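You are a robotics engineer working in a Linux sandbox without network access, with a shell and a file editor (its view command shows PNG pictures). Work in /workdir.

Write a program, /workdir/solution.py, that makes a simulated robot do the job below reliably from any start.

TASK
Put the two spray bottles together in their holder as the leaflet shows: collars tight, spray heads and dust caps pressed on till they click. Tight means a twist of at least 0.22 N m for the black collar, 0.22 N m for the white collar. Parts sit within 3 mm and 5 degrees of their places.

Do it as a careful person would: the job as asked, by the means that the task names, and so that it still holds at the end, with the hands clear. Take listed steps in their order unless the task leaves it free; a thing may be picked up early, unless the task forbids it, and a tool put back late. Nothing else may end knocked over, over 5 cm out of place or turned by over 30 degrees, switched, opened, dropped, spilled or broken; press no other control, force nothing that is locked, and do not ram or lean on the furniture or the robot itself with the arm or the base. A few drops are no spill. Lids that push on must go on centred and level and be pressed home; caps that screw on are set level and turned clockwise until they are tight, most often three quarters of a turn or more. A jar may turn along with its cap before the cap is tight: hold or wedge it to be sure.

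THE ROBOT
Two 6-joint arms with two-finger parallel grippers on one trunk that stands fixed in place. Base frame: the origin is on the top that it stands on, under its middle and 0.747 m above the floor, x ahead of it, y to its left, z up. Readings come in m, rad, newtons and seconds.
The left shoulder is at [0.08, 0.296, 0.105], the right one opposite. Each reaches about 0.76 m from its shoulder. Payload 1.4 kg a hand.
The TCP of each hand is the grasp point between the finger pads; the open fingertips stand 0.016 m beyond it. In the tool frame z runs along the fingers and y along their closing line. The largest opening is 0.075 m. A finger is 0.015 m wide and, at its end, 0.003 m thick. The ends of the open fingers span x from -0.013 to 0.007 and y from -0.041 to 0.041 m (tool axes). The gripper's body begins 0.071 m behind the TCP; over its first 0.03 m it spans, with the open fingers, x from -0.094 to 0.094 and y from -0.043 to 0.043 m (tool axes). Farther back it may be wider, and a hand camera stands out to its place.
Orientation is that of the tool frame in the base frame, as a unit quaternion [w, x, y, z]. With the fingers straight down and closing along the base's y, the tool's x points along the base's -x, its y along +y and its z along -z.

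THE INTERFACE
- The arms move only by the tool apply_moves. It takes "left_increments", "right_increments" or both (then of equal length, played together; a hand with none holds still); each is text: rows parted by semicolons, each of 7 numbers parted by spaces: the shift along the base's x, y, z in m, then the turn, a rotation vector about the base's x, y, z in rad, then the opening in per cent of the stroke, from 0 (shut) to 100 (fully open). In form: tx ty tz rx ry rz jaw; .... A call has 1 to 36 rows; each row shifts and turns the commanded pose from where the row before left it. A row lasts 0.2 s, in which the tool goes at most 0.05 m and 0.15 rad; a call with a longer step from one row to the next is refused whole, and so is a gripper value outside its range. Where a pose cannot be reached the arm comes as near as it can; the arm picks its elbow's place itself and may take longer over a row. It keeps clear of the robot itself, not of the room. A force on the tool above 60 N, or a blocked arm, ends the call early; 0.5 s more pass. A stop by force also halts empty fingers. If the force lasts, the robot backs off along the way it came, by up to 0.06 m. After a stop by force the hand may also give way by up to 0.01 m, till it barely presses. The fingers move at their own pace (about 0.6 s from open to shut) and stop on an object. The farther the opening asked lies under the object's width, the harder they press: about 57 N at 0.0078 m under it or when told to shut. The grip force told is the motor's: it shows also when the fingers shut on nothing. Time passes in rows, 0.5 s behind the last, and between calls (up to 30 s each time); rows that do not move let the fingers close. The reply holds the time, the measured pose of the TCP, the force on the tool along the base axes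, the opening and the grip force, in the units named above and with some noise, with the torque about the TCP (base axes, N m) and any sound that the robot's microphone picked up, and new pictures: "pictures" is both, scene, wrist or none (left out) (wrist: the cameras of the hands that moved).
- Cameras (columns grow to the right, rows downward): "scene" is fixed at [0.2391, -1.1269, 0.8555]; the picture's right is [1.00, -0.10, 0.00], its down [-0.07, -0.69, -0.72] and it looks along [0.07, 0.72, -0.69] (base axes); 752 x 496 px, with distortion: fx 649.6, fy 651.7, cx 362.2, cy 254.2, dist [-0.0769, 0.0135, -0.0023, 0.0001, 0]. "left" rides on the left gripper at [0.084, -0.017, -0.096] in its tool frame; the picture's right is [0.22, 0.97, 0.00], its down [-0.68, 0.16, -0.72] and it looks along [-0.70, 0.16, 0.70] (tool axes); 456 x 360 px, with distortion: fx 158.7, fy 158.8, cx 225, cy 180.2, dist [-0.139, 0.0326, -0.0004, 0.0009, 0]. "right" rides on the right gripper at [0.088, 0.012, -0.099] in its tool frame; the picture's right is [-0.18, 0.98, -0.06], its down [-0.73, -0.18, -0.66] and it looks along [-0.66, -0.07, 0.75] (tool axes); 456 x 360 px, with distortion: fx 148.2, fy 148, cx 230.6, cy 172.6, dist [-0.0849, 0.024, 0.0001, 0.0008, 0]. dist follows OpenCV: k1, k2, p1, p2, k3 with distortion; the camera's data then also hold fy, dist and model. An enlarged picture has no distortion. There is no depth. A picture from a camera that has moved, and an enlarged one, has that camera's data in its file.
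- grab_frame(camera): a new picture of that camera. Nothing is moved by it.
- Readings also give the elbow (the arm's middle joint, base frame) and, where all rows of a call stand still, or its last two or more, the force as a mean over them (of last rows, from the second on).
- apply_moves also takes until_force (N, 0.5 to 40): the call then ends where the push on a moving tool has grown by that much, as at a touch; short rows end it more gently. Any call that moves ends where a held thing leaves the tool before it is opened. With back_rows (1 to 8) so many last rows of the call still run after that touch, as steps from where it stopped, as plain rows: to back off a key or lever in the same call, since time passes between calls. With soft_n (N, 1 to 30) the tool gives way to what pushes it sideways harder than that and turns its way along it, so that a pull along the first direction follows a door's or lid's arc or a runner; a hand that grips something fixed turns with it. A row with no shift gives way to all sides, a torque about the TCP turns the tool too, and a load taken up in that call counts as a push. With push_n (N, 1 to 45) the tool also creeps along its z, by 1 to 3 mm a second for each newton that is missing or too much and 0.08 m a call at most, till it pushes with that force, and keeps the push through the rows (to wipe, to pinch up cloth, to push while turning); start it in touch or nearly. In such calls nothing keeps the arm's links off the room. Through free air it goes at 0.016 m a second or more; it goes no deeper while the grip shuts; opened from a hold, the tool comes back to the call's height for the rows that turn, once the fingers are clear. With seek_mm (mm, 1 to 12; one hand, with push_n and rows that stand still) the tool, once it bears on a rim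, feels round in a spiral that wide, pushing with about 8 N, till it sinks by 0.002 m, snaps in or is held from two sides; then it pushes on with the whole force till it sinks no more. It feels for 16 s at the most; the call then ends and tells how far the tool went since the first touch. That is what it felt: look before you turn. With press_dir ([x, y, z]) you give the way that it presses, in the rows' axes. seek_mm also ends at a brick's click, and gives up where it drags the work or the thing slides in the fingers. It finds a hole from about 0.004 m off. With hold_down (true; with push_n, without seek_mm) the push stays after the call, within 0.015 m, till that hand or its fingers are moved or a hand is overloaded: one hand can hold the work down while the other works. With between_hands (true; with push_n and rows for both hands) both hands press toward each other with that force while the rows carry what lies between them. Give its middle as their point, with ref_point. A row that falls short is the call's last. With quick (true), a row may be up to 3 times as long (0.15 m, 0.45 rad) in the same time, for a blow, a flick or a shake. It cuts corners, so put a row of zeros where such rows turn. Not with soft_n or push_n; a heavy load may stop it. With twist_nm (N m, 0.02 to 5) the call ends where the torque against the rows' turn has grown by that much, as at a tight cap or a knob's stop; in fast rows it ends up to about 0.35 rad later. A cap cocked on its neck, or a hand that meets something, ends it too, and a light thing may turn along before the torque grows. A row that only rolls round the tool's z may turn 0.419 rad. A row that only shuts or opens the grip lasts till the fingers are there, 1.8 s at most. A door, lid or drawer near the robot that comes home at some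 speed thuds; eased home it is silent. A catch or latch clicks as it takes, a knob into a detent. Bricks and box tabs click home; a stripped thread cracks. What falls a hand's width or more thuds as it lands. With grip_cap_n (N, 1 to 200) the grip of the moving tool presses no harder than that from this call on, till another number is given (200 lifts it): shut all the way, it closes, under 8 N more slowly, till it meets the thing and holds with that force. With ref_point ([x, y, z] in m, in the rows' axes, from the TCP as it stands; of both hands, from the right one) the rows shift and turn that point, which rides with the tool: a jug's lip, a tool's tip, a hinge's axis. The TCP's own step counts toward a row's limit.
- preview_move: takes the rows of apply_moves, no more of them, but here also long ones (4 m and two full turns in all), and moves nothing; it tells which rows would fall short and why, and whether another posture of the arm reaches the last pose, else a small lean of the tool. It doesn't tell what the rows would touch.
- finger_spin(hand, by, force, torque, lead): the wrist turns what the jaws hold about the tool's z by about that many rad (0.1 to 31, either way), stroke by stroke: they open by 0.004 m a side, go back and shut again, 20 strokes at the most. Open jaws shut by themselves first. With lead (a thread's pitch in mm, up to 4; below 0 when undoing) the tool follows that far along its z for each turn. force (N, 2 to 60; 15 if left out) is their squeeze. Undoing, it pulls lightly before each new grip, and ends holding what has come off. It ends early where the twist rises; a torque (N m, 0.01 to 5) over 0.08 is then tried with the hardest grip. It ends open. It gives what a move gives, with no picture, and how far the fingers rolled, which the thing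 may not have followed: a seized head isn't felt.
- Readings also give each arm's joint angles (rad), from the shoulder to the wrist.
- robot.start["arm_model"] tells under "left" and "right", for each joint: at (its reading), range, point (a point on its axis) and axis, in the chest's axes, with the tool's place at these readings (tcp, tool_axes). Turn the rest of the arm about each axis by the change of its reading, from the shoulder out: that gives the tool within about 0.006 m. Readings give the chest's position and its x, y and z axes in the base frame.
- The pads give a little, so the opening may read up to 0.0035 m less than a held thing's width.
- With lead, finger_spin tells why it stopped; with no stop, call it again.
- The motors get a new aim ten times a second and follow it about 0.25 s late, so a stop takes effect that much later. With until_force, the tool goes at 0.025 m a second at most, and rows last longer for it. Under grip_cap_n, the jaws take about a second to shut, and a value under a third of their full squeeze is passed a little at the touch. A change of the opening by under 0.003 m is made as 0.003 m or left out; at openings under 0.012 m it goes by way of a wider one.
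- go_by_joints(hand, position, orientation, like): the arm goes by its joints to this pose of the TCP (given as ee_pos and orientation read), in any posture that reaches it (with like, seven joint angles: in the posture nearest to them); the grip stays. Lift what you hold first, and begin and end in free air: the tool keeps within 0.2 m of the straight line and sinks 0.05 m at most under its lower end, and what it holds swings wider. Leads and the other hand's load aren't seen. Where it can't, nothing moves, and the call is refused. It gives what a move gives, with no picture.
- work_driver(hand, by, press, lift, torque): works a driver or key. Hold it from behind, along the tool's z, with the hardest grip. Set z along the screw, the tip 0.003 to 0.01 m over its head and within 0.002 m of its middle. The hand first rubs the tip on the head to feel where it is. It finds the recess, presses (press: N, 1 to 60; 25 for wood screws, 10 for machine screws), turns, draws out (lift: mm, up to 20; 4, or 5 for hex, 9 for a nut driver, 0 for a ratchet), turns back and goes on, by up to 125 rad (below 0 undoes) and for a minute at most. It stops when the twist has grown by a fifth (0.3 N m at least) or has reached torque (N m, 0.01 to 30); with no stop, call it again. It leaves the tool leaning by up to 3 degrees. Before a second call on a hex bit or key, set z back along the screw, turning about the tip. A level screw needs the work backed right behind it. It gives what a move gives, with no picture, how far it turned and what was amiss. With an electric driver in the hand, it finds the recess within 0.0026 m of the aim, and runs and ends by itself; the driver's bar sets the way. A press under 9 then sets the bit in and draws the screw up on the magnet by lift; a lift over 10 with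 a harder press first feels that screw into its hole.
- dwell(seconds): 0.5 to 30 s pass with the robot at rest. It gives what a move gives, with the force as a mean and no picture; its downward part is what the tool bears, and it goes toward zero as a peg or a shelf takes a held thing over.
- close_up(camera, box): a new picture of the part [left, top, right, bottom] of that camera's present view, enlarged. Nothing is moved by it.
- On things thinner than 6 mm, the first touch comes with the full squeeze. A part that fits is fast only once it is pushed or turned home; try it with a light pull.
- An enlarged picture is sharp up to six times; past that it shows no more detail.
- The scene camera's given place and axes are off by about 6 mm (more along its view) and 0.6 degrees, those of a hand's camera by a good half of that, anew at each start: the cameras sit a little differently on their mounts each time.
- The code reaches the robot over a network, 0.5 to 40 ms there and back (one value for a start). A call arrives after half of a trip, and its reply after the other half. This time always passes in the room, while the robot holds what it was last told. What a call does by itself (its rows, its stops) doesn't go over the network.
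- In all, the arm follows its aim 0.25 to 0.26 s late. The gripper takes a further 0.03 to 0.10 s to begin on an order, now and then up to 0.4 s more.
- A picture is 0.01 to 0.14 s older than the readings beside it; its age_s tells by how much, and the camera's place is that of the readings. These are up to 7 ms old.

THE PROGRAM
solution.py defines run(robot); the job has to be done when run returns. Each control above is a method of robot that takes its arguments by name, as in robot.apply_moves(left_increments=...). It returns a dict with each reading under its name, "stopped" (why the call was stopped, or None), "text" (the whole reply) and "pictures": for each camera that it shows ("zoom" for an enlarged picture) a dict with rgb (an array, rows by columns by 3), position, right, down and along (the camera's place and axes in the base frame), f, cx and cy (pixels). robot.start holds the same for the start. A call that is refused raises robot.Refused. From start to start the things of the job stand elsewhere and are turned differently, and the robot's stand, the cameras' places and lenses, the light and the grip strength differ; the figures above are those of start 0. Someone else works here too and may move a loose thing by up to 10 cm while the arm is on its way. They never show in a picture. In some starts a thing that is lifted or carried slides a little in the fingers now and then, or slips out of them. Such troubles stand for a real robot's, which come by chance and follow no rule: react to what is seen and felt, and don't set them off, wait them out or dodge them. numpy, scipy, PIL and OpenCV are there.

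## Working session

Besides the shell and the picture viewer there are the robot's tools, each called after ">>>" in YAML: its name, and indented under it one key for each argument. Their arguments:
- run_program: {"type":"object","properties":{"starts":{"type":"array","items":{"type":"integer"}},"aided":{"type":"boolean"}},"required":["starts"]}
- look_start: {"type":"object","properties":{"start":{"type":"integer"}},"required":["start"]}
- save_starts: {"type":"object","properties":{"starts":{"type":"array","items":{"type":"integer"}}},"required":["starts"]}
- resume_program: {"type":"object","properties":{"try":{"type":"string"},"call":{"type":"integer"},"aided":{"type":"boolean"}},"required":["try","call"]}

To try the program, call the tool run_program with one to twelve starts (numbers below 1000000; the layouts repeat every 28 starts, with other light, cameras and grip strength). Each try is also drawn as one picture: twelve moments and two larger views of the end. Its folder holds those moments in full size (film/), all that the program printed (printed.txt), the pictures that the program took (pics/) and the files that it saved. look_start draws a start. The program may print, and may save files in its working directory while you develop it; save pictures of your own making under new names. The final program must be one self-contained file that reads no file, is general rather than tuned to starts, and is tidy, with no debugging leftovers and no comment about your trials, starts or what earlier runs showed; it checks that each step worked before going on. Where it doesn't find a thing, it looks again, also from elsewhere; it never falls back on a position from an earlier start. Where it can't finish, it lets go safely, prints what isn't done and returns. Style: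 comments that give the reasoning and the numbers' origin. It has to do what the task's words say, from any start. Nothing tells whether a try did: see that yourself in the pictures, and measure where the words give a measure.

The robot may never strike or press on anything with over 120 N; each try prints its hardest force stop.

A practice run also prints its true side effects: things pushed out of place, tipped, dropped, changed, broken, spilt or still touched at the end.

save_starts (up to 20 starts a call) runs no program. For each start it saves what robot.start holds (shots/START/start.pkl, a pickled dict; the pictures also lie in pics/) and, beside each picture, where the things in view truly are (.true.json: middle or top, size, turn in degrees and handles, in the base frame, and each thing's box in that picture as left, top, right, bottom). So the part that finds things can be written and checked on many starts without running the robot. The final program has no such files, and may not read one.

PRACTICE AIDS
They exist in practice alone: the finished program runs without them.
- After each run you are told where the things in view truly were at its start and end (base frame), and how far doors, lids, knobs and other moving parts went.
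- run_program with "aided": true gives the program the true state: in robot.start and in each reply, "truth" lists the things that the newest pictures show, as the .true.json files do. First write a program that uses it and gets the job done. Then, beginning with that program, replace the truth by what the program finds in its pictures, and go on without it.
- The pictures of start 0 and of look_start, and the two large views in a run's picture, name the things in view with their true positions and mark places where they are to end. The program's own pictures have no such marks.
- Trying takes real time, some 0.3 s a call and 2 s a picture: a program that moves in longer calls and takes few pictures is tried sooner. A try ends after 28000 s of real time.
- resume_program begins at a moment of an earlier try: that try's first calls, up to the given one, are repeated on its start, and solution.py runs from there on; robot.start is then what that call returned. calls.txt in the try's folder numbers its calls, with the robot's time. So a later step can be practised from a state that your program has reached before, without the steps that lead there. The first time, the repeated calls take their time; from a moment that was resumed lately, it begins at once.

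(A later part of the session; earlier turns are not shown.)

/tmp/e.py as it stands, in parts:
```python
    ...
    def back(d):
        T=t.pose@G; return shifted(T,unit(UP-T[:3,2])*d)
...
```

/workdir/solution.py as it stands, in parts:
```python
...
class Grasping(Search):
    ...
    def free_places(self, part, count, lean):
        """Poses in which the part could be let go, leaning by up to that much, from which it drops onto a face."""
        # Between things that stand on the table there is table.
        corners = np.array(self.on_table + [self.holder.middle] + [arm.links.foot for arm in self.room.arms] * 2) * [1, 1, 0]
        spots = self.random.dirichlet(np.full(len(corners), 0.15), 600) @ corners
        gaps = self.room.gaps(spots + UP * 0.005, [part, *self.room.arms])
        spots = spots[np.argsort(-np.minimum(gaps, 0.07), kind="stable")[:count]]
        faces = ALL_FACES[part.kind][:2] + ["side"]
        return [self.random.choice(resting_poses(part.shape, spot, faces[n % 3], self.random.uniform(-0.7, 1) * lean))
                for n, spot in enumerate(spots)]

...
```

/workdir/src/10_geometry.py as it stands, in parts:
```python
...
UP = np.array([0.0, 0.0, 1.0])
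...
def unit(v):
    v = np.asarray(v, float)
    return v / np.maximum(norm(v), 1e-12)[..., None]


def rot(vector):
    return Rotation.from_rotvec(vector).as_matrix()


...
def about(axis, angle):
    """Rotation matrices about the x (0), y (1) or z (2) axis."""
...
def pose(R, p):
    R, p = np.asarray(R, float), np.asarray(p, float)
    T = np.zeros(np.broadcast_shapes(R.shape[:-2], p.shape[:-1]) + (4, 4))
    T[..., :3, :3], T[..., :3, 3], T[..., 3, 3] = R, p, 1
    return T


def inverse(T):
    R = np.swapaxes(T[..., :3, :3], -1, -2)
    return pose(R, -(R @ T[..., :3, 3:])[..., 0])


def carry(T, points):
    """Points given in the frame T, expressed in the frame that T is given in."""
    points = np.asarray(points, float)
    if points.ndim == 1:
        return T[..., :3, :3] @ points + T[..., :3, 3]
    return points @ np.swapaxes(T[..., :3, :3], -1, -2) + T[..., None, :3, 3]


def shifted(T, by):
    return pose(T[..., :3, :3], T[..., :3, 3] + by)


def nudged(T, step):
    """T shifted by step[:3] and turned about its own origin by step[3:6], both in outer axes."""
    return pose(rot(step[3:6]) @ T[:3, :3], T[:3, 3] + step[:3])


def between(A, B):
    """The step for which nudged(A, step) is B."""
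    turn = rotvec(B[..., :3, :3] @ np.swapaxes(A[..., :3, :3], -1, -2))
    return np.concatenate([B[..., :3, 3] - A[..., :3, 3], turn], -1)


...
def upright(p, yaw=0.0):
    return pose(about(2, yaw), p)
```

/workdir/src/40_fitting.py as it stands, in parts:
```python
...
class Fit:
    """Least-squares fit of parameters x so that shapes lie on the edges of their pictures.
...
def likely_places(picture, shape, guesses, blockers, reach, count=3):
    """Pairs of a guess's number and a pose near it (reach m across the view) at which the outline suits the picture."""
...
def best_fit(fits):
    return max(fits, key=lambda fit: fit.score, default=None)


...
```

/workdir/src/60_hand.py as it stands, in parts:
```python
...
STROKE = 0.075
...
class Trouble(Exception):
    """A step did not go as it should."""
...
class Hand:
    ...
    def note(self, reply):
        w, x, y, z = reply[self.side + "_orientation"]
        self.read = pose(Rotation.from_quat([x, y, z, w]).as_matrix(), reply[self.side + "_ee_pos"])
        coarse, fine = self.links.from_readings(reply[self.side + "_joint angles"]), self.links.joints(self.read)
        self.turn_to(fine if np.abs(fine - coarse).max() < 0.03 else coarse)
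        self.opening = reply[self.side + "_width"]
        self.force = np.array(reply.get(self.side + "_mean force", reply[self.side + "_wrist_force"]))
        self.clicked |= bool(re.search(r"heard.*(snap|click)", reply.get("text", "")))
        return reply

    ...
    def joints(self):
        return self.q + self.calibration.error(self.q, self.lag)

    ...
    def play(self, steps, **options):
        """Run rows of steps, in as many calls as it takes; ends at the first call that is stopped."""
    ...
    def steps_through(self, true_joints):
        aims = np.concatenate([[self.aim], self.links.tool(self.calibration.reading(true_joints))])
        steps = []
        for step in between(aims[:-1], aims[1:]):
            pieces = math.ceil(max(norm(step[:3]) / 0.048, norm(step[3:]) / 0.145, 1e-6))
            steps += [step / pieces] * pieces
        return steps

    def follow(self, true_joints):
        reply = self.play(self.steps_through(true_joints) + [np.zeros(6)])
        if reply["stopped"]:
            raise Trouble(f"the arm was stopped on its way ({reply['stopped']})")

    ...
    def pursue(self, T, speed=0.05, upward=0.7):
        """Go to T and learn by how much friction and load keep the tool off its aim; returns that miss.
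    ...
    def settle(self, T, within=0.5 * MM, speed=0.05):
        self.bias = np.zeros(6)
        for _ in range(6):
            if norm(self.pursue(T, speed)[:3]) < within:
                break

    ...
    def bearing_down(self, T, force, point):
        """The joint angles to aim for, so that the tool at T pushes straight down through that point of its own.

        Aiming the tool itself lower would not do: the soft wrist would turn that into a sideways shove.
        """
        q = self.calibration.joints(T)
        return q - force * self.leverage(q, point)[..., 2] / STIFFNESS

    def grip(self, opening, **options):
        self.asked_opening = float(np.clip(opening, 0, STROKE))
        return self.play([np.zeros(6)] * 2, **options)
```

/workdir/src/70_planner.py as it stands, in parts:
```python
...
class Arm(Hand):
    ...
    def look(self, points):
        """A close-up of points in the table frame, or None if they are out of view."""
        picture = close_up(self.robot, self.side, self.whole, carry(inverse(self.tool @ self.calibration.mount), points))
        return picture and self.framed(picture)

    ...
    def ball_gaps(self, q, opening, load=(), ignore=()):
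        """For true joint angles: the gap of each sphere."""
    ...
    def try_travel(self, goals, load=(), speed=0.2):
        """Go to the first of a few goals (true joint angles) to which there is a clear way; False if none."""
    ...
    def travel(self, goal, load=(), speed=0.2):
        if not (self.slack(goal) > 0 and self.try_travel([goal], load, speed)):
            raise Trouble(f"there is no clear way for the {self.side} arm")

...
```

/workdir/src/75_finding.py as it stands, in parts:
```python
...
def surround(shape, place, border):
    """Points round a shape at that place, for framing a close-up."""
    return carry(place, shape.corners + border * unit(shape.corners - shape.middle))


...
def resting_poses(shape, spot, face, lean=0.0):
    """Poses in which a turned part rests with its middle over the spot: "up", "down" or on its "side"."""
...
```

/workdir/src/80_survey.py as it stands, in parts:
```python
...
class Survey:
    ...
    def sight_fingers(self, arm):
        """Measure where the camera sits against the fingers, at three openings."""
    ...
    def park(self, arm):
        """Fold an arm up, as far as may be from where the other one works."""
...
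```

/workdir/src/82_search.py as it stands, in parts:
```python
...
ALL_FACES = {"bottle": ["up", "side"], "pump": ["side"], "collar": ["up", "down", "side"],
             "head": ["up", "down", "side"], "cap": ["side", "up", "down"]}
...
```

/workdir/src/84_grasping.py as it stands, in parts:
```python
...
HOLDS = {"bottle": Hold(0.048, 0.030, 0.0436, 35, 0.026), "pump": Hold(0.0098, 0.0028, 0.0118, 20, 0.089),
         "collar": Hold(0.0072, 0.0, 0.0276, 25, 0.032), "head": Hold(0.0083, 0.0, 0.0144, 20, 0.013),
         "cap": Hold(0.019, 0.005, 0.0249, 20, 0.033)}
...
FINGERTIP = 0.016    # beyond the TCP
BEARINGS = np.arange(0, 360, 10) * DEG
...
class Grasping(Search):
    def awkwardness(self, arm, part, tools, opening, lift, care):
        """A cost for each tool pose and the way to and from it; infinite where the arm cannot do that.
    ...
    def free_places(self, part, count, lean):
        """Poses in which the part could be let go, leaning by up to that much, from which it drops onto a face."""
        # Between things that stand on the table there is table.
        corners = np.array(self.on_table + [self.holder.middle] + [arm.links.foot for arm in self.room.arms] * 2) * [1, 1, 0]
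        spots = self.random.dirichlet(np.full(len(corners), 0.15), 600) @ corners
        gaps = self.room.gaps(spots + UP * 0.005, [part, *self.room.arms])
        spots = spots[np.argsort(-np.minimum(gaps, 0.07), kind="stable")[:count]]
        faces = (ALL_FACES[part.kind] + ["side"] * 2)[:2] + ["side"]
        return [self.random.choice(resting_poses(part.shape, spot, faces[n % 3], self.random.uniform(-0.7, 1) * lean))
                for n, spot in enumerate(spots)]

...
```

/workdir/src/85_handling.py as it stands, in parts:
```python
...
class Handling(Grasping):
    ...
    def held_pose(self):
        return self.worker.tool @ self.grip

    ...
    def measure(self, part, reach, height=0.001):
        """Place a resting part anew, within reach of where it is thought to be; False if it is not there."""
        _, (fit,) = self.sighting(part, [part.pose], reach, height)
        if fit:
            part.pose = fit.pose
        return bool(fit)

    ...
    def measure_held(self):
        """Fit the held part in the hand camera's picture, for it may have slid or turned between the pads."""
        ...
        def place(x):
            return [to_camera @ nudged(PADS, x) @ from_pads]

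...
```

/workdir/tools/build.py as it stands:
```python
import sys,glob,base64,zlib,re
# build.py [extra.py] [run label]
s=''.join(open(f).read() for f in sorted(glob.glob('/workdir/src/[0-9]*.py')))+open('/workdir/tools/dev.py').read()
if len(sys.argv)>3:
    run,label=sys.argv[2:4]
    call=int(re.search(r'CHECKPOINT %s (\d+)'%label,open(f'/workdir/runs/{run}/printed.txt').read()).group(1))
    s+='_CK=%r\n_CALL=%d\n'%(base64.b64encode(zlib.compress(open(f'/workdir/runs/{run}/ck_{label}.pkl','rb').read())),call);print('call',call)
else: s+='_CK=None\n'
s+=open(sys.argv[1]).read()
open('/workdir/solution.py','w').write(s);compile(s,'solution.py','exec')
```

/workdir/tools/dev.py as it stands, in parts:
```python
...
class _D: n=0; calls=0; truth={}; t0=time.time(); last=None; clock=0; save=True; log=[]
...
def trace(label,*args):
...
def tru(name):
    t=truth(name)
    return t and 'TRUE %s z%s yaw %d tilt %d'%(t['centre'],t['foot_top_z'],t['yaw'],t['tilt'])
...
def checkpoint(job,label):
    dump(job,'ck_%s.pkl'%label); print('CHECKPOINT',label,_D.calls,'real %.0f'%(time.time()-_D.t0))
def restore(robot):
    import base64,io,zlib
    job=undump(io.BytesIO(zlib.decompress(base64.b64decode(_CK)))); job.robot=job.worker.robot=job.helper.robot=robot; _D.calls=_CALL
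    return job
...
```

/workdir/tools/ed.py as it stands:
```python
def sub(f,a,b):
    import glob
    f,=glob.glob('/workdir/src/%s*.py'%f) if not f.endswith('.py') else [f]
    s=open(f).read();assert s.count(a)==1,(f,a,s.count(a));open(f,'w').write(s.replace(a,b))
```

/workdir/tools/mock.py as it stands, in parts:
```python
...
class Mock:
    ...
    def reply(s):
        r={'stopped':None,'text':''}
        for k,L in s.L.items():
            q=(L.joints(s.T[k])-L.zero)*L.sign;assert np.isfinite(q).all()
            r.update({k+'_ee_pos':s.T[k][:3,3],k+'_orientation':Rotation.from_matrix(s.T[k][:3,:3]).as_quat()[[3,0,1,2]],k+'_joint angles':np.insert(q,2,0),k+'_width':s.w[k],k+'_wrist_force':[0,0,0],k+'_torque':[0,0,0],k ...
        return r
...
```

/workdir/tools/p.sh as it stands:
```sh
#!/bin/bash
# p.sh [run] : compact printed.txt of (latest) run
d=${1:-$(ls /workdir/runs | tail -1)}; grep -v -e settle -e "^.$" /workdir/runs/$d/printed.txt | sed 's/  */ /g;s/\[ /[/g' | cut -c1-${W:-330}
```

```bash
cd /workdir && python - <<'E'
exec(open('/workdir/tools/ed.py').read())
sub('84','''        faces = (ALL_FACES[part.kind] + ["side"] * 2)[:2] + ["side"]
        return [self.random.choice(resting_poses(part.shape, spot, faces[n % 3], self.random.uniform(-0.7, 1) * lean))''',
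'''        faces = ALL_FACES[part.kind][:2] + ["side"]
        return [self.random.choice(resting_poses(part.shape, spot, faces[n % len(faces)], self.random.uniform(-0.7, 1) * lean))''')
sub('60','''        self.clicked |=''','''        self.twist = np.dot(reply[self.side + "_torque"], self.read[:3, 2])
        self.clicked |=''')
E
cat > src/88_screwing.py <<'E'
# ---------------------------------------------------------------------------------------------
# Screwing a collar tight. A bottle turns freely in its socket, and the other arm cannot reach it
# there. So the worker starts the thread and lifts the bottle by its collar; between the arms the
# helper takes it from below and turns it, and the worker puts it back.
# ---------------------------------------------------------------------------------------------

PITCH = 0.003          # of the thread
OVERLAP = 0.026        # how far the helper's fingertips reach up the bottle
HELPER_STANDOFF = 0.1
ROLL = 1.3             # rad to either side of the roll joint's middle, which has 2.06


class Screwing(Handling):
    def start_thread(self, place, most=18):
        """Turn the held collar clockwise as far as the arm can. A push of 10 N keeps the bottle from turning along."""
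        arm, point = self.worker, carry(self.grip, UP * HOLDS["collar"].height)
        tools = place @ upright(np.outer(-BEARINGS, UP * PITCH / (2 * math.pi)), -BEARINGS)[:most + 1] @ inverse(self.grip)
        tools = tools[np.isfinite(self.awkwardness(arm, self.held, tools, self.width + 0.008, HOLDS["bottle"].lift, 0.3).cumsum())]
        trace("thread", len(tools))
        stations = [(tools[0], force) for force in (3, 7, 10)] + [(T, 10) for T in tools] + [(tools[-1], force) for force in (10, 5, 0)]
        arm.follow(np.array([arm.bearing_down(T, force, point) for T, force in stations]))

    def helper_poses(self, bottle, rolls, standoff=0.0):
        """The helper's tool on the axis of a bottle at that pose, for angles of its roll joint."""
        T = bottle @ upright(UP * (OVERLAP - FINGERTIP - standoff))
        level = unit(np.cross(UP, T[..., :3, 2]))
        return pose(np.stack([np.cross(level, T[..., :3, 2]), level, T[..., :3, 2]], -1), T[..., :3, 3]) @ upright([0, 0, 0], rolls)

    def present(self):
        """Hold the bottle out between the arms, as low as leaves the helper room to turn it."""
        worker, helper, count = self.worker, self.helper, 20000
        towards = math.copysign(math.pi / 2, worker.links.foot[1])
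        bearing, slope, spin = self.random.uniform([towards - 0.9, 1.1, 0], [towards + 0.9, 1.8, 2 * math.pi], (count, 3)).T
        places = pose(about(2, bearing) @ about(1, slope) @ about(2, spin),
                      self.random.uniform([0.1, -0.15, 0.13], [0.45, 0.15, 0.4], (count, 3)))
        stations = [(worker, places @ inverse(self.grip), [], self.load())]
        stations += [(helper, self.helper_poses(places, roll, standoff), [worker], ())
                     for roll, standoff in ((0, HELPER_STANDOFF), (ROLL, 0), (-ROLL, 0), (0, 0), (ROLL / 2, 0), (-ROLL / 2, 0))]
        cost, left = 3 * places[:, 2, 3], np.arange(count)
        for arm, tools, _, _ in stations:
            slack = arm.slack(arm.calibration.joints(tools[left]))
            cost[left] += np.maximum(0.3 - slack, 0)
            left = left[slack > (0.05 if arm is worker else 0.15)]
        left = left[np.argsort(cost[left])[:1000]]
        for arm, tools, ignore, load in stations:
            gaps = arm.ball_gaps(arm.calibration.joints(tools[left]), STROKE, load, ignore).min(-1)
            cost[left] += 3 * np.maximum(0.06 - gaps, 0)
            left = left[gaps > 0.025]
        left = left[np.argsort(cost[left])]
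        trace("present", len(left), cost[left[:1]], places[left[:1], :3, 2:].ravel())
        if not worker.try_travel(worker.calibration.joints(stations[0][1][left]), self.load(), 0.15):
            raise Trouble("there is no room for the hands to meet")

    def sight_presented(self, guess, reach):
        """Where the helper's camera sees the bottle. Its readings are off, but by the same wherever it goes nearby."""
        shape, picture = self.held.shape, self.helper.look(surround(self.held.shape, guess, reach))
        expected = inverse(picture.eye) @ guess
        middle = carry(expected, shape.middle)
        guesses = [pose(expected[:3, :3] @ rot([a, b, 0]), middle) @ upright(-shape.middle) for a in (-3 * reach, 0, 3 * reach) for b in (-3 * reach, 0, 3 * reach)]
        fit = best_fit(Fit([(picture, shape, [])], lambda x: [nudged(T, x)], [reach] * 3 + [4 * reach] * 3, reaches=(14, 10, 7, 4, 2.5))
                       for _, T in likely_places(picture, shape, guesses, [], reach, 4))
        trace("presented", fit, fit and between(guess, picture.eye @ fit.poses[0]) * 1e3)
        if not fit or fit.score < 0.25:
            raise Trouble(f"the {self.helper.side} camera does not see the {self.held.name}")
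        return picture.eye @ fit.poses[0]

    def meet(self):
        helper, bottle = self.helper, self.held
        bottle.pose = seen = self.held_pose
        helper.asked_opening = STROKE
        helper.travel(helper.calibration.joints(self.helper_poses(seen, 0, HELPER_STANDOFF)))
        bottle.pose = None
        for reach, standoff in ((0.04, 0.07), (0.015, 0.04), (0.008, 0)):
            seen = self.sight_presented(seen, reach)
            helper.settle(self.helper_poses(seen, 0, standoff), 0.002)
        return seen


E
cat > exp/t2.py <<'E'
@guarded
def run(robot):
    S=restore(robot);S.__class__=Screwing;k=S.kits[0];w,h=S.worker,S.helper
    S.park(h);S.sight_fingers(h)
    b=k['bottle'];S.place[:2,3]=S.held_pose[:2,3];P=b.pose
    S.start_thread(S.place,6);S.measure_held();S.measure(b,.004)
    w.pursue(shifted(w.tool,UP*.026));trace(tru(b.name),tru('black collar'))
    S.grip=S.grip@upright(-UP*.0865*S.scale);S.held=b;b.pose=k['pump'].pose=None
    S.measure_held();trace(tru(b.name),tru('black collar'))
    S.present();S.measure_held();S.seen=S.meet();checkpoint(S,'met')
    for r in (0,ROLL,0,-ROLL):
        h.settle(S.helper_poses(S.seen,r),.001);S.seen=S.sight_presented(S.seen,.006)
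E
python tools/build.py exp/t2.py 027_start16 collar
```

```text
call 331
```

>>> resume_program:
  try: "027_start16"
  call: 331
  aided: true

```text
start 16: the program ran to its end; ended at 399 s after 48 calls; force stops 0; side effects: mist vinegar collar is still touched; picture: runs/028_start16/film.png
truly, at the start (base frame, m): amber glass bottle middle [0.348, -0.19, 0.038], turned -136.0 degrees; black spray pump middle [0.431, -0.286, 0.053], turned 117.0 degrees; blue glass bottle middle [0.171, -0.187, 0.038], turned -16.0 degrees; white spray pump middle [0.474, -0.322, 0.053], turned -52.0 degrees; black collar middle [0.073, -0.166, 0.004], turned -131.0 degrees; black spray head middle [0.33, -0.386, 0.001], turned -133.0 degrees; grey dust cap middle [0.494, -0.568, 0.006], turned -22.0 degrees; white spray head middle [0.44, -0.209, 0.001], turned 64.0 degrees; clear dust cap middle [0.131, -0.387, 0.006], turned -34.0 degrees; pump rack middle [0.452, -0.304, 0.037], turned -40.0 degrees; leaflet middle [0.455, -0.06, 0.122], turned -40.0 degrees
truly, at the end (base frame, m): amber glass bottle middle [0.331, -0.067, 0.364], turned -96.0 degrees; black spray pump middle [0.33, -0.083, 0.361], turned -6.0 degrees; blue glass bottle middle [0.292, -0.314, 0.046], turned -56.0 degrees; white spray pump middle [0.292, -0.314, 0.062], turned -52.0 degrees; black collar middle [0.327, -0.117, 0.359], turned -9.0 degrees; grey dust cap middle [0.494, -0.568, 0.006], turned -22.0 degrees; white collar middle [0.283, -0.213, 0.004], turned -60.0 degrees; white spray head middle [0.44, -0.209, 0.001], turned 64.0 degrees; clear dust cap middle [0.131, -0.387, 0.006], turned -34.0 degrees; leaflet middle [0.455, -0.06, 0.122], turned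 -40.0 degrees; pump rack middle [0.452, -0.304, 0.037], turned -40.0 degrees
```

```bash
cd /workdir && W=220 tools/p.sh 028_start16; cat tools/mont.py | head -20; python tools/mont.py /tmp/m.png 3 1 runs/028_start16/f*presented.jpg
```

```text
#338 fingers [f1 s0.58 sh0.76 su1.2] [-5.01 -5.35 0.32 4.1 -10.89 3.01]
#338 thread 7
#340 held black collar [f2 s0.51 sh0.79 su0.6] [-0.05 -0.03 -0.34 -2.55 3.67 0.24] w 26.200
#341 see amber bottle [f3 s0.62 sh0.33 su0.5] [-0.44 0.27 0.46 -0.76] [227.03 -268.96 8.85]
#342 TRUE [0.241, -0.272, 0.07] z[0.026, 0.114] yaw -147 tilt 0 TRUE [0.241, -0.272, 0.121] z[0.111, 0.13] yaw 159 tilt 0
#343 held amber bottle [f4 s0.41 sh0.98 su0.9] [0.26 0.25 -0.25 -5.91 3.43 0.58] w 26.200
#343 TRUE [0.241, -0.272, 0.07] z[0.026, 0.114] yaw -147 tilt 0 TRUE [0.241, -0.272, 0.121] z[0.111, 0.13] yaw 159 tilt 0
#343 present 1 [1.81] [-0.09 0.32 -0.99 -0.02 -0.11 0.38]
#345 held amber bottle [f5 s0.31 sh0.98 su0.5] [0.22 -0.08 -0.23 0.46 -2.33 -0.03] w 26.200
#347 presented [f6 s0.70 sh1.00 su0.8] [14.38 -4.82 -3.09 17.67 -4.47 14.94]
#349 presented [f7 s0.59 sh1.00 su0.1] [-0.58 0.04 1.17 -6.7 0.58 -0.97]
#352 presented [f8 s0.53 sh1.00 su0.9] [-0.77 -0.09 1.02 -4.96 0.06 1.85]
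CHECKPOINT met 354 real 275
#361 presented [f9 s0.56 sh1.00 su0.7] [-0.68 -0.12 0.66 -0.88 0.04 0.04]
#368 presented [f10 s0.58 sh1.00 su1.0] [-1.26 1.16 0.43 -9.97 -0.82 12.3 ]
#375 presented [f11 s0.54 sh1.00 su0.2] [1.21 -1.31 -0.23 8.82 0.74 -12.2 ]
#379 presented [f12 s0.54 sh1.00 su0.6] [-0.5 -0.18 -0.83 -9.86 2.21 -13.25]
real 309 cpu 7
 
import sys
from PIL import Image
# mont.py out cols scale files...
out,cols,sc=sys.argv[1],int(sys.argv[2]),float(sys.argv[3]); fs=sys.argv[4:]
ims=[Image.open(f).convert('RGB') for f in fs]
ims=[i.resize((int(i.width*sc),int(i.height*sc)),Image.LANCZOS) for i in ims]
w=max(i.width for i in ims);h=max(i.height for i in ims)
im=Image.new('RGB',(w*cols,h*((len(ims)+cols-1)//cols)))
from PIL import ImageDraw
d=ImageDraw.Draw(im)
for k,i in enumerate(ims):
    im.paste(i,(w*(k%cols),h*(k//cols))); d.text((w*(k%cols)+2,h*(k//cols)+2),fs[k].split('/')[-1][:-4],fill=(255,255,0))
im.save(out)
```

View /tmp/m.png

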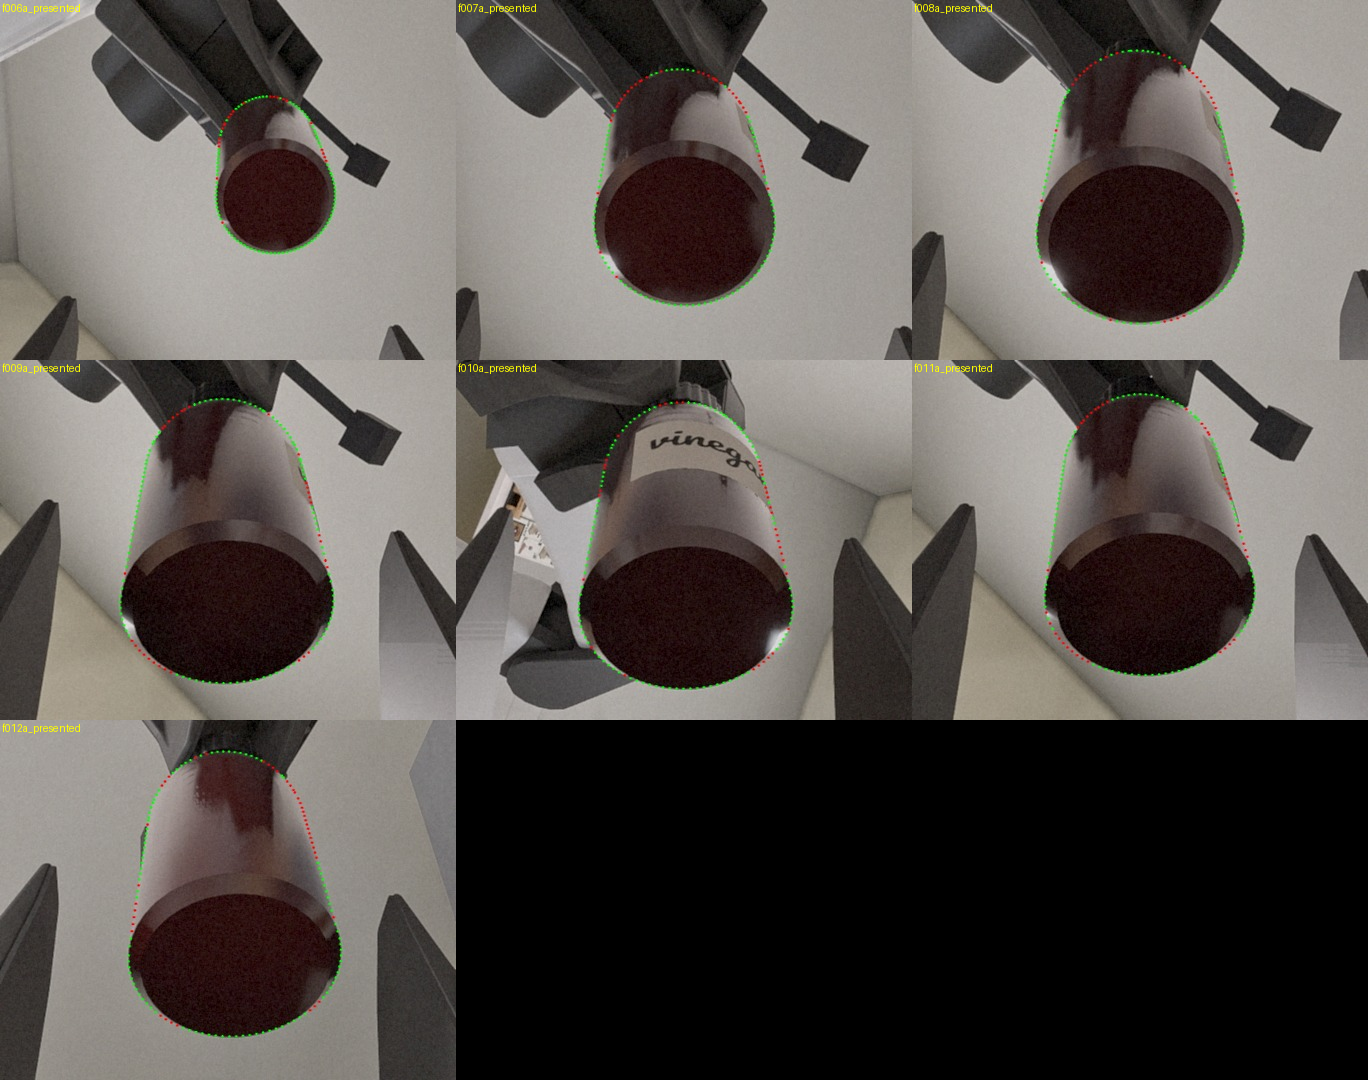

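```bash
cd /workdir && cat > exp/t3.py <<'E'
@guarded
def run(robot):
    S=restore(robot);w,h=S.worker,S.helper
    def rd(l,r): w.note(r);h.note(r);trace(l,'q6 %.2f tw h %.3f w %.3f'%(h.q[5],h.twist,w.twist),h.force,w.force,'lag6 %.3f %.3f'%(h.links.joints(h.aim)[5]-h.q[5],w.links.joints(w.aim)[5]-w.q[5]),h.opening*1e3,w.opening*1e3)
    rd('hard',w.grip(0,grip_cap_n=200))
    for s in range(8):
        h.settle(S.helper_poses(S.seen,0),.003);h.settle(S.helper_poses(S.seen,-ROLL),.001);S.seen=S.sight_presented(S.seen,.006);h.settle(S.helper_poses(S.seen,-ROLL),.001)
        rd('shut',h.grip(0,grip_cap_n=200))
        R=np.linspace(-ROLL,ROLL,31)
        r=h.play(h.steps_through(h.calibration.joints(np.array([S.helper_poses(S.seen,a,-(a+ROLL)*PITCH/6.283) for a in R]))),twist_nm=.12)
        rd('turned',r)
        if r['stopped']: break
        h.grip(STROKE);S.measure_held();trace(tru('amber bottle'),tru('black collar'))
    checkpoint(S,'snug')
    for i in range(22):
        r=h.play([np.r_[0,0,0,h.aim[:3,2]*.05],np.zeros(6),np.zeros(6)]);rd('more',r)
        if 'heard' in r['text']: break
    S.measure_held()
E
python tools/build.py exp/t3.py 028_start16 met
```

```text
call 354
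```

>>> resume_program:
  try: "028_start16"
  call: 354
  aided: true

```text
start 16: the program ran to its end; ended at 409 s after 35 calls; force stops 0; side effects: mist vinegar is still touched; mist vinegar collar is still touched; picture: runs/029_start16/film.png
truly, at the start (base frame, m): amber glass bottle middle [0.348, -0.19, 0.038], turned -136.0 degrees; black spray pump middle [0.431, -0.286, 0.053], turned 117.0 degrees; blue glass bottle middle [0.171, -0.187, 0.038], turned -16.0 degrees; white spray pump middle [0.474, -0.322, 0.053], turned -52.0 degrees; black collar middle [0.073, -0.166, 0.004], turned -131.0 degrees; black spray head middle [0.33, -0.386, 0.001], turned -133.0 degrees; grey dust cap middle [0.494, -0.568, 0.006], turned -22.0 degrees; white spray head middle [0.44, -0.209, 0.001], turned 64.0 degrees; clear dust cap middle [0.131, -0.387, 0.006], turned -34.0 degrees; pump rack middle [0.452, -0.304, 0.037], turned -40.0 degrees; leaflet middle [0.455, -0.06, 0.122], turned -40.0 degrees
truly, at the end (base frame, m): amber glass bottle middle [0.331, -0.068, 0.362], turned 178.0 degrees; black spray pump middle [0.329, -0.084, 0.359], turned -6.0 degrees; blue glass bottle middle [0.292, -0.314, 0.046], turned -56.0 degrees; white spray pump middle [0.292, -0.314, 0.062], turned -52.0 degrees; black collar middle [0.327, -0.117, 0.357], turned -9.0 degrees; grey dust cap middle [0.494, -0.568, 0.006], turned -22.0 degrees; white collar middle [0.283, -0.213, 0.004], turned -60.0 degrees; white spray head middle [0.44, -0.209, 0.001], turned 64.0 degrees; clear dust cap middle [0.131, -0.387, 0.006], turned -34.0 degrees; leaflet middle [0.455, -0.06, 0.122], turned -40.0 degrees; pump rack middle [0.452,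 -0.304, 0.037], turned -40.0 degrees
```

```bash
cd /workdir && W=200 tools/p.sh
```

```text
#355 hard q6 0.19 tw h 0.001 w -0.010 [0.09 0.02 -0.11] [0.36 0.19 -0.72] lag6 -0.002 -0.007 74.900 25.800
#360 presented [f1 s0.54 sh1.00 su0.2] [-1.64 -1.25 -0.26 -10.18 1.99 -11.96]
#365 shut q6 -1.10 tw h 0.068 w 0.011 [0.32 0.12 0.08] [0.43 -0.04 -0.46] lag6 0.000 0.018 40.700 25.800
#366 >> apply_moves stopped in row 3 (left hand): the torque grew by the amount asked; the commanded pose is now the measured one
#366 turned q6 -1.06 tw h 0.029 w 0.023 [0.9 0.2 -0.3] [0.3 -0.1 0.3] lag6 0.000 -0.011 40.700 25.800
CHECKPOINT snug 366 real 57
#367 more q6 -1.03 tw h -0.009 w -0.000 [1.09 -0.89 0.72] [0.07 0.02 -0.7 ] lag6 0.022 0.012 40.700 25.800
#368 more q6 -0.98 tw h -0.014 w -0.007 [-0.56 0.25 0.16] [0.05 0.38 -0.23] lag6 0.015 -0.010 40.700 25.800
#369 more q6 -0.93 tw h -0.010 w -0.035 [0.51 -0.12 1.12] [0.29 0.06 -1.33] lag6 0.020 -0.008 40.700 25.800
#370 more q6 -0.88 tw h -0.027 w -0.019 [0.52 -0.69 0.56] [-0.27 0.01 -0.84] lag6 0.014 -0.008 40.700 25.800
#371 more q6 -0.82 tw h 0.007 w -0.036 [-0.73 0.1 0.17] [0. 0.82 -0.94] lag6 0.007 0.006 40.700 25.800
#372 more q6 -0.79 tw h -0.038 w -0.078 [-0.06 0.73 0.95] [0.34 -0.56 -0.86] lag6 0.025 0.006 40.700 25.800
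#373 more q6 -0.72 tw h -0.000 w -0.049 [-0.49 0.61 0.14] [0.28 -0.08 -0.93] lag6 0.009 0.006 40.700 25.800
#374 more q6 -0.69 tw h -0.047 w -0.040 [-0.22 0.4 0.86] [0.55 -0.52 -0.71] lag6 0.020 -0.016 40.700 25.800
#375 more q6 -0.64 tw h -0.063 w -0.051 [0.44 0.17 1.62] [0.37 -0.42 -1.58] lag6 0.024 -0.008 40.700 25.800
#376 more q6 -0.58 tw h 0.034 w -0.017 [-1.03 0.6 -0.18] [0.17 -0.4 -0.55] lag6 0.010 -0.010 40.700 25.800
#377 more q6 -0.54 tw h -0.020 w 0.000 [-0.07 -0.06 0.82] [0.54 0.41 -1.28] lag6 0.018 -0.010 40.700 25.800
#378 more q6 -0.49 tw h -0.040 w -0.028 [0.09 -0.39 0.89] [0.86 0.2 -1.31] lag6 0.020 -0.010 40.700 25.800
#379 more q6 -0.44 tw h -0.046 w -0.031 [1.16 -0.75 1.67] [0.51 0.24 -1.16] lag6 0.020 -0.006 40.700 25.800
#380 more q6 -0.38 tw h -0.003 w -0.001 [0.71 0.84 0.53] [0.08 -0.99 -0.29] lag6 0.004 -0.006 40.700 25.800
#381 more q6 -0.34 tw h -0.069 w -0.020 [0.93 -0.51 1.44] [0.29 -0.13 -0.97] lag6 0.013 0.001 40.700 25.800
#382 more q6 -0.29 tw h -0.049 w -0.035 [1.35 -0.85 1.9 ] [0.74 0.27 -0.92] lag6 0.019 0.011 40.700 25.800
#383 more q6 -0.24 tw h -0.032 w -0.010 [-0.24 0.04 0.45] [0.18 0.12 -0.85] lag6 0.010 0.003 40.700 25.800
#384 more q6 -0.19 tw h -0.036 w -0.020 [0.77 -0.47 1.74] [0.18 0.27 -1.38] lag6 0.016 0.020 40.700 25.800
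#385 more q6 -0.14 tw h -0.008 w -0.001 [0.53 0.3 0.8 ] [-0.08 -0.46 -0.79] lag6 0.009 -0.002 40.700 25.800
#386 more q6 -0.10 tw h -0.027 w -0.021 [0.57 0.08 1.31] [0.57 0.04 -0.65] lag6 0.015 0.011 40.700 25.800
#387 more q6 -0.04 tw h 0.016 w 0.053 [0.49 0.76 0.62] [-0.12 -0.7 -0.57] lag6 0.006 0.016 40.700 25.800
#388 more q6 0.00 tw h -0.002 w 0.013 [0.83 -0.36 0.68] [-0.07 0.23 -0.35] lag6 0.013 0.011 40.700 25.800
#389 held amber bottle [f2 s0.31 sh0.98 su1.1] [-0.04 0.18 -0.41 8.78 -4.28 -0.82] w 25.800
real 102 cpu 2
 
```

```bash
cd /workdir && sed -i 's/twist_nm=.12/twist_nm=.25/; s/range(22)/range(20)/' exp/t3.py && python tools/build.py exp/t3.py 028_start16 met
```

```text
call 354
```

>>> resume_program:
  try: "028_start16"
  call: 354
  aided: true

```text
start 16: the program ran to its end; ended at 540 s after 107 calls; force stops 0; side effects: mist vinegar collar was turned back after it was tightened; picture: runs/030_start16/film.png
truly, at the start (base frame, m): amber glass bottle middle [0.348, -0.19, 0.038], turned -136.0 degrees; black spray pump middle [0.431, -0.286, 0.053], turned 117.0 degrees; blue glass bottle middle [0.171, -0.187, 0.038], turned -16.0 degrees; white spray pump middle [0.474, -0.322, 0.053], turned -52.0 degrees; black collar middle [0.073, -0.166, 0.004], turned -131.0 degrees; black spray head middle [0.33, -0.386, 0.001], turned -133.0 degrees; grey dust cap middle [0.494, -0.568, 0.006], turned -22.0 degrees; white spray head middle [0.44, -0.209, 0.001], turned 64.0 degrees; clear dust cap middle [0.131, -0.387, 0.006], turned -34.0 degrees; pump rack middle [0.452, -0.304, 0.037], turned -40.0 degrees; leaflet middle [0.455, -0.06, 0.122], turned -40.0 degrees
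truly, at the end (base frame, m): amber glass bottle middle [0.341, -0.206, 0.016], turned -137.0 degrees; black spray pump middle [0.33, -0.194, 0.015], turned -137.0 degrees; blue glass bottle middle [0.292, -0.314, 0.046], turned -56.0 degrees; white spray pump middle [0.292, -0.314, 0.062], turned -52.0 degrees; black collar middle [0.311, -0.173, 0.016], turned -137.0 degrees; grey dust cap middle [0.494, -0.568, 0.006], turned -22.0 degrees; white collar middle [0.283, -0.213, 0.004], turned -60.0 degrees; clear dust cap middle [0.131, -0.387, 0.006], turned -34.0 degrees; leaflet middle [0.455, -0.06, 0.122], turned -40.0 degrees; pump rack middle [0.452, -0.304, 0.037], turned -40.0 degrees
```

```bash
cd /workdir && W=150 tools/p.sh
```

```text
#355 hard q6 0.19 tw h 0.001 w -0.010 [0.09 0.02 -0.11] [0.36 0.19 -0.72] lag6 -0.002 -0.007 74.900 25.800
#360 presented [f1 s0.54 sh1.00 su0.6] [-1.55 -1.25 -0.23 -9.31 2.25 -13.7 ]
#367 shut q6 -1.07 tw h 0.032 w 0.004 [-0.4 -1.3 -0.17] [0.26 1.34 0.12] lag6 -0.010 0.003 40.700 25.800
#368 turned q6 1.44 tw h -0.015 w 0.046 [2.9 -1.3 0.8] [0.3 0.2 -0.4] lag6 0.015 0.012 40.700 25.800
#370 held amber bottle [f2 s0.41 sh0.98 su0.9] [0.68 0.27 -2.52 -14.17 12.63 1.43] w 25.800
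#370 TRUE [0.332, -0.069, 0.363] z[0.33, 0.396] yaw 165 tilt 96 TRUE [0.327, -0.118, 0.358] z[0.338, 0.378] yaw -10 tilt 96
#379 presented [f3 s0.49 sh1.00 su1.1] [2.7 -1.57 -1.25 -4.75 2.79 -23.67]
#381 shut q6 -1.09 tw h -0.018 w 0.039 [0.84 0.09 0.98] [0.55 -0.55 -0.37] lag6 0.003 0.016 40.700 25.800
#382 turned q6 1.46 tw h -0.036 w 0.036 [-0.4 0.4 -0.6] [0.8 0.3 0.9] lag6 0.002 0.019 40.700 25.800
#384 held amber bottle [f4 s0.39 sh0.98 su1.3] [-0.37 -0.02 -0.65 -1.8 6.79 0.2 ] w 25.800
#384 TRUE [0.334, -0.071, 0.362] z[0.33, 0.395] yaw -10 tilt 96 TRUE [0.328, -0.119, 0.358] z[0.338, 0.377] yaw -11 tilt 96
#392 presented [f5 s0.52 sh1.00 su0.9] [1.54 -1.95 -0.41 3.42 0.14 -4.6 ]
#395 shut q6 -1.07 tw h -0.044 w -0.023 [0.04 0.07 0.56] [0.38 -0.11 -1.1 ] lag6 -0.008 0.015 40.700 25.800
#396 turned q6 1.45 tw h 0.014 w 0.002 [-0.4 1.1 0.4] [1.3 -1.2 -0.4] lag6 0.013 -0.009 40.700 25.800
#398 held amber bottle [f6 s0.37 sh0.98 su1.4] [-0.38 -0.1 -0.74 -0.37 -0.52 0.04] w 25.800
#398 TRUE [0.334, -0.073, 0.362] z[0.335, 0.39] yaw 174 tilt 96 TRUE [0.329, -0.119, 0.358] z[0.338, 0.378] yaw -11 tilt 96
#407 presented [f7 s0.54 sh1.00 su0.5] [0.92 -2.11 -0.03 -1.72 0.68 -4.84]
#409 shut q6 -1.09 tw h 0.000 w 0.021 [0.51 0.33 0.7 ] [0.59 -0.5 -0.94] lag6 0.012 0.016 41.000 25.800
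#410 turned q6 1.45 tw h -0.065 w -0.047 [0.1 0.7 2.3] [0.5 -0.8 -0.9] lag6 0.015 0.002 41.000 25.800
#412 held amber bottle [f8 s0.38 sh0.97 su0.5] [0.64 0.08 -2.16 -0.09 -17.24 0.02] w 25.800
#412 TRUE [0.335, -0.075, 0.362] z[0.328, 0.396] yaw -3 tilt 95 TRUE [0.33, -0.12, 0.358] z[0.338, 0.377] yaw -10 tilt 95
#418 presented [f9 s0.56 sh1.00 su1.0] [0.81 -2.33 -0.8 -3.92 0.16 3.44]
#424 shut q6 -1.09 tw h -0.026 w -0.005 [-0.2 0.24 0.22] [1.1 -0.33 -0.81] lag6 0.004 -0.008 41.000 25.800
#425 turned q6 1.44 tw h 0.006 w 0.027 [-0.8 2.1 0.2] [1.7 -2. 0.2] lag6 0.011 0.014 41.000 25.800
#427 held amber bottle [f10 s0.37 sh0.97 su1.8] [-0.78 -0.12 -0.78 -1.59 2.66 0.16] w 25.800
#427 TRUE [0.336, -0.077, 0.362] z[0.33, 0.394] yaw -175 tilt 95 TRUE [0.331, -0.122, 0.358] z[0.339, 0.378] yaw -10 tilt 95
#436 presented [f11 s0.51 sh1.00 su0.7] [1.16 -2.4 0.24 -2.39 0.79 -5.82]
#439 shut q6 -1.10 tw h 0.026 w 0.034 [-0.65 1.1 -0.39] [0.53 -0.66 -0.19] lag6 -0.002 0.006 41.000 25.800
#440 turned q6 1.40 tw h -0.291 w -0.312 [-1.1 0.3 0.8] [1. 0.3 -1.4] lag6 0.050 0.046 41.000 26.200
#442 held amber bottle [f12 s0.39 sh0.98 su2.2] [0.13 0.02 -0.46 -20.38 1.76 2.03] w 26.200
#442 TRUE [0.333, -0.078, 0.363] z[0.335, 0.392] yaw 149 tilt 95 TRUE [0.327, -0.122, 0.36] z[0.342, 0.377] yaw -170 tilt 95
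#451 presented [f13 s0.48 sh1.00 su1.5] [-3.4 -0.42 0.34 -8.53 1.74 -9.45]
#458 shut q6 -1.13 tw h -0.036 w -0.052 [-0.69 0.61 0.17] [0.38 -0.57 -0.64] lag6 0.014 0.008 41.400 26.200
#459 turned q6 1.38 tw h -0.423 w -0.336 [0.8 2.4 1.3] [0. -2.5 -1.4] lag6 0.056 0.034 40.700 25.100
#460 >> apply_moves heard: thud, thud | stopped in row 1 (right hand): the held thing left the tool; the commanded pose is now the measured one
#461 held amber bottle [f14 s0.12 sh0.88 su3.2] [-6.32 2.31 2.97 -33.87 -67.63 3.1 ] w 25.100
CRASH Traceback (most recent call last):
 File "solution.py", line 2156, in run
 try: f(Spy(robot))
 ~^^^^^^^^^^^^
 File "solution.py", line 2174, in run
 h.grip(STROKE);S.measure_held();trace(tru('amber bottle'),tru('black collar'))
 ~~~~~~~~~~~~~~^^
 File "solution.py", line 1902, in measure_held
 raise Trouble(f"the {part.name} is not seen in the hand")
<run_path>.Trouble: the amber bottle is not seen in the hand

real 260 cpu 6
 
```

```bash
cd /workdir
cat > exp/t4.py <<'E'
@guarded
def run(robot):
    S=restore(robot);w,h=S.worker,S.helper;_D.calls=439
    for a in (w,h): a.note(robot.start);a.aim=a.read;a.asked_opening=0
    R0=w.read
    def rd(l,r): w.note(r);h.note(r);trace(l,'q6 %.3f wroll %.3f tw h %.3f w %.3f'%(h.q[5],between(R0,w.read)[3:]@R0[:3,2],h.twist,w.twist),h.force,w.force,h.opening*1e3,w.opening*1e3,r['right_gripper_force'])
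    for i in range(36):
        r=h.play([np.r_[0,0,0,h.aim[:3,2]*.05],np.zeros(6),np.zeros(6)]);rd('',r)
        if h.twist+w.twist<-.54: break
    print(r['text'])
    for i in range(3): rd('dwell',robot.dwell(seconds=1))
    rd('open',h.grip(STROKE));rd('dwell',robot.dwell(seconds=1))
E
python tools/build.py exp/t4.py 028_start16 met
```

```text
call 354
```

>>> resume_program:
  try: "030_start16"
  call: 439

```text
start 16: the program ran to its end; ended at 542 s after 32 calls; force stops 0; side effects: mist vinegar collar is still touched; picture: runs/031_start16/film.png
truly, at the start (base frame, m): amber glass bottle middle [0.348, -0.19, 0.038], turned -136.0 degrees; black spray pump middle [0.431, -0.286, 0.053], turned 117.0 degrees; blue glass bottle middle [0.171, -0.187, 0.038], turned -16.0 degrees; white spray pump middle [0.474, -0.322, 0.053], turned -52.0 degrees; black collar middle [0.073, -0.166, 0.004], turned -131.0 degrees; black spray head middle [0.33, -0.386, 0.001], turned -133.0 degrees; grey dust cap middle [0.494, -0.568, 0.006], turned -22.0 degrees; white spray head middle [0.44, -0.209, 0.001], turned 64.0 degrees; clear dust cap middle [0.131, -0.387, 0.006], turned -34.0 degrees; pump rack middle [0.452, -0.304, 0.037], turned -40.0 degrees; leaflet middle [0.455, -0.06, 0.122], turned -40.0 degrees
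truly, at the end (base frame, m): amber glass bottle middle [0.334, -0.077, 0.362], turned 172.0 degrees; black spray pump middle [0.331, -0.093, 0.36], turned -174.0 degrees; blue glass bottle middle [0.292, -0.314, 0.046], turned -56.0 degrees; white spray pump middle [0.292, -0.314, 0.062], turned -52.0 degrees; black collar middle [0.328, -0.121, 0.358], turned -11.0 degrees; grey dust cap middle [0.494, -0.568, 0.006], turned -22.0 degrees; white collar middle [0.283, -0.213, 0.004], turned -60.0 degrees; white spray head middle [0.44, -0.209, 0.001], turned 64.0 degrees; clear dust cap middle [0.131, -0.387, 0.006], turned -34.0 degrees; leaflet middle [0.455, -0.06, 0.122], turned -40.0 degrees; pump rack middle [0.452, -0.304, 0.037], turned -40.0 degrees
```

```bash
cd /workdir && W=130 tools/p.sh
```

```text
#440 q6 -1.054 wroll -0.002 tw h -0.047 w -0.013 [-1.48 1.21 0.24] [0.84 -0.94 -0.7 ] 41.000 25.800 54.800
#441 q6 -1.010 wroll 0.001 tw h 0.012 w -0.026 [-0.62 0.99 0.92] [1.13 -1.15 -1.06] 41.000 25.800 54.800
#442 q6 -0.958 wroll 0.001 tw h -0.050 w -0.085 [-1.36 1.34 0.73] [1.36 -1.12 -1.21] 41.000 25.800 54.600
#443 q6 -0.911 wroll 0.001 tw h 0.012 w 0.032 [-1.96 0.52 -0.01] [1.17 -0.1 -0.26] 41.000 25.800 55.500
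#444 q6 -0.862 wroll 0.003 tw h -0.031 w -0.024 [-0.37 0.63 1.23] [0.95 -0.85 -1.34] 41.000 25.800 54.500
#445 q6 -0.815 wroll 0.004 tw h -0.013 w 0.004 [-0.61 1.4 1.41] [1.14 -0.98 -1.86] 41.000 25.800 54.300
#446 q6 -0.765 wroll 0.006 tw h -0.054 w -0.036 [-0.74 1.33 1.38] [1.37 -1.09 -2.12] 41.000 25.800 55.100
#447 q6 -0.718 wroll 0.006 tw h -0.061 w -0.015 [-0.99 0.71 1.41] [1.44 -0.8 -1.59] 41.000 25.800 54.700
#448 q6 -0.666 wroll 0.009 tw h -0.054 w -0.025 [-1.43 1.63 1.19] [1.36 -0.73 -1.81] 41.000 25.800 55.200
#449 q6 -0.619 wroll 0.009 tw h -0.049 w -0.035 [-1.47 1.29 0.65] [1.52 -0.33 -1.53] 41.000 25.800 55.300
#450 q6 -0.575 wroll 0.009 tw h -0.052 w -0.056 [-0.97 1.35 1.64] [1.27 -1. -1.86] 41.000 25.800 55.300
#451 q6 -0.523 wroll 0.009 tw h -0.066 w -0.025 [-0.16 1.07 1.86] [0.92 -0.81 -1.69] 41.000 25.800 54.900
#452 q6 -0.475 wroll 0.009 tw h -0.036 w -0.018 [1.07 0.63 1.39] [0.47 -0.89 -0.86] 41.000 25.800 55.100
#453 q6 -0.437 wroll 0.009 tw h -0.074 w -0.067 [0.16 1.13 1.65] [0.9 -1.2 -1.9] 41.000 25.800 55.000
#454 q6 -0.380 wroll 0.009 tw h -0.063 w 0.034 [0.99 0.88 1.41] [0.51 -0.92 -0.87] 41.000 25.800 54.600
#455 q6 -0.330 wroll 0.009 tw h -0.011 w -0.016 [0.7 1.17 1.37] [0.39 -1.54 -1.3 ] 41.000 25.800 55.300
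#456 q6 -0.288 wroll 0.011 tw h -0.073 w -0.019 [-1.36 1.46 0.93] [1.4 -0.88 -2.34] 41.000 25.800 55.100
#457 q6 -0.235 wroll 0.011 tw h -0.090 w -0.046 [-0.51 0.5 1.9 ] [0.91 -0.28 -1.95] 41.000 25.800 54.600
#458 q6 -0.192 wroll 0.005 tw h -0.060 w -0.019 [1.12 0.66 1.64] [0.63 -1.23 -1.38] 41.000 25.800 54.700
#459 q6 -0.133 wroll 0.000 tw h -0.083 w -0.054 [0.67 1.04 1.58] [0.33 -1.08 -1.13] 41.000 25.800 55.100
#460 q6 -0.096 wroll 0.000 tw h -0.065 w -0.050 [0.85 0.5 1.61] [0.85 -0.77 -1.36] 41.000 25.800 55.200
#461 q6 -0.055 wroll -0.006 tw h -0.174 w -0.117 [0.39 0.73 2.47] [0.58 -0.72 -1.92] 41.000 25.800 55.300
#462 q6 0.002 wroll -0.013 tw h -0.162 w -0.133 [-0.69 1.09 0.84] [1.42 -1.34 -1.43] 41.000 25.800 55.000
#463 q6 0.034 wroll -0.020 tw h -0.206 w -0.214 [-0.65 0.74 2.2 ] [1.53 -1.31 -1.91] 41.000 25.800 55.200
#464 q6 0.075 wroll -0.034 tw h -0.238 w -0.223 [0.08 1.04 2.75] [1.16 -1.13 -2.17] 41.000 25.800 55.000
#465 q6 0.116 wroll -0.042 tw h -0.279 w -0.252 [0.35 0.81 2.75] [1.66 -1.4 -2.09] 41.000 25.800 55.100
#466 q6 0.164 wroll -0.046 tw h -0.313 w -0.326 [-0.96 1.26 2.11] [2.04 -1.29 -2.23] 41.000 26.200 55.800
clock: 535.3
left_ee_pos: [0.3375, -0.0481, 0.3709]
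left_orientation: [0.446, 0.548, 0.491, -0.509]
left_wrist_force: [-0.7, 0.5, 1.9]
left_mean force: [-0.96, 1.26, 2.11]
left_torque: [0.19, 0.27, 0.28]
left_width: 0.041
left_gripper_force: 56.7
left_joint angles: [0.562, 0.068, 0.0, 1.443, 0.253, 0.449, -0.164]
left_elbow: [0.0921, 0.2799, 0.3681]
right_ee_pos: [0.3117, -0.1308, 0.3711]
right_orientation: [0.672, -0.636, -0.25, -0.285]
right_wrist_force: [2.9, -1.9, -1.2]
right_mean force: [2.04, -1.29, -2.23]
right_torque: [-0.41, -0.29, -0.4]
right_width: 0.0262
right_gripper_force: 55.8
right_joint angles: [0.03, -0.36, 0.0, 2.485, -1.403, 0.086, -1.499]
right_elbow: [-0.0131, -0.302, 0.3521]
left joints allow a turn about the tool's z of: [1.745, -2.269]
chest position: [0.0001, -0.0001, 0.105]
chest axes: [[1.0, 0.0, 0.0], [0.0, 1.0, 0.0], [0.0, 0.0, 1.0]]
#467 dwell q6 0.169 wroll -0.046 tw h -0.272 w -0.281 [-0.93 1.55 2.05] [2.17 -1.31 -1.94] 41.000 26.200 55.300
#468 dwell q6 0.171 wroll -0.042 tw h -0.252 w -0.269 [-0.88 1.85 1.92] [1.99 -1.88 -1.7 ] 41.000 26.200 55.500
#469 dwell q6 0.173 wroll -0.042 tw h -0.298 w -0.285 [-0.71 1.65 1.85] [1.68 -1.74 -1.7 ] 41.000 26.200 55.300
#470 open q6 0.212 wroll -0.030 tw h -0.098 w -0.022 [0.14 0.44 0.68] [0.83 -0.35 -0.91] 74.900 26.200 55.300
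#471 dwell q6 0.209 wroll -0.030 tw h -0.039 w -0.050 [0.4 0.35 0.62] [0.32 -0.17 -0.51] 74.900 26.200 55.100
real 264 cpu 1
 
```

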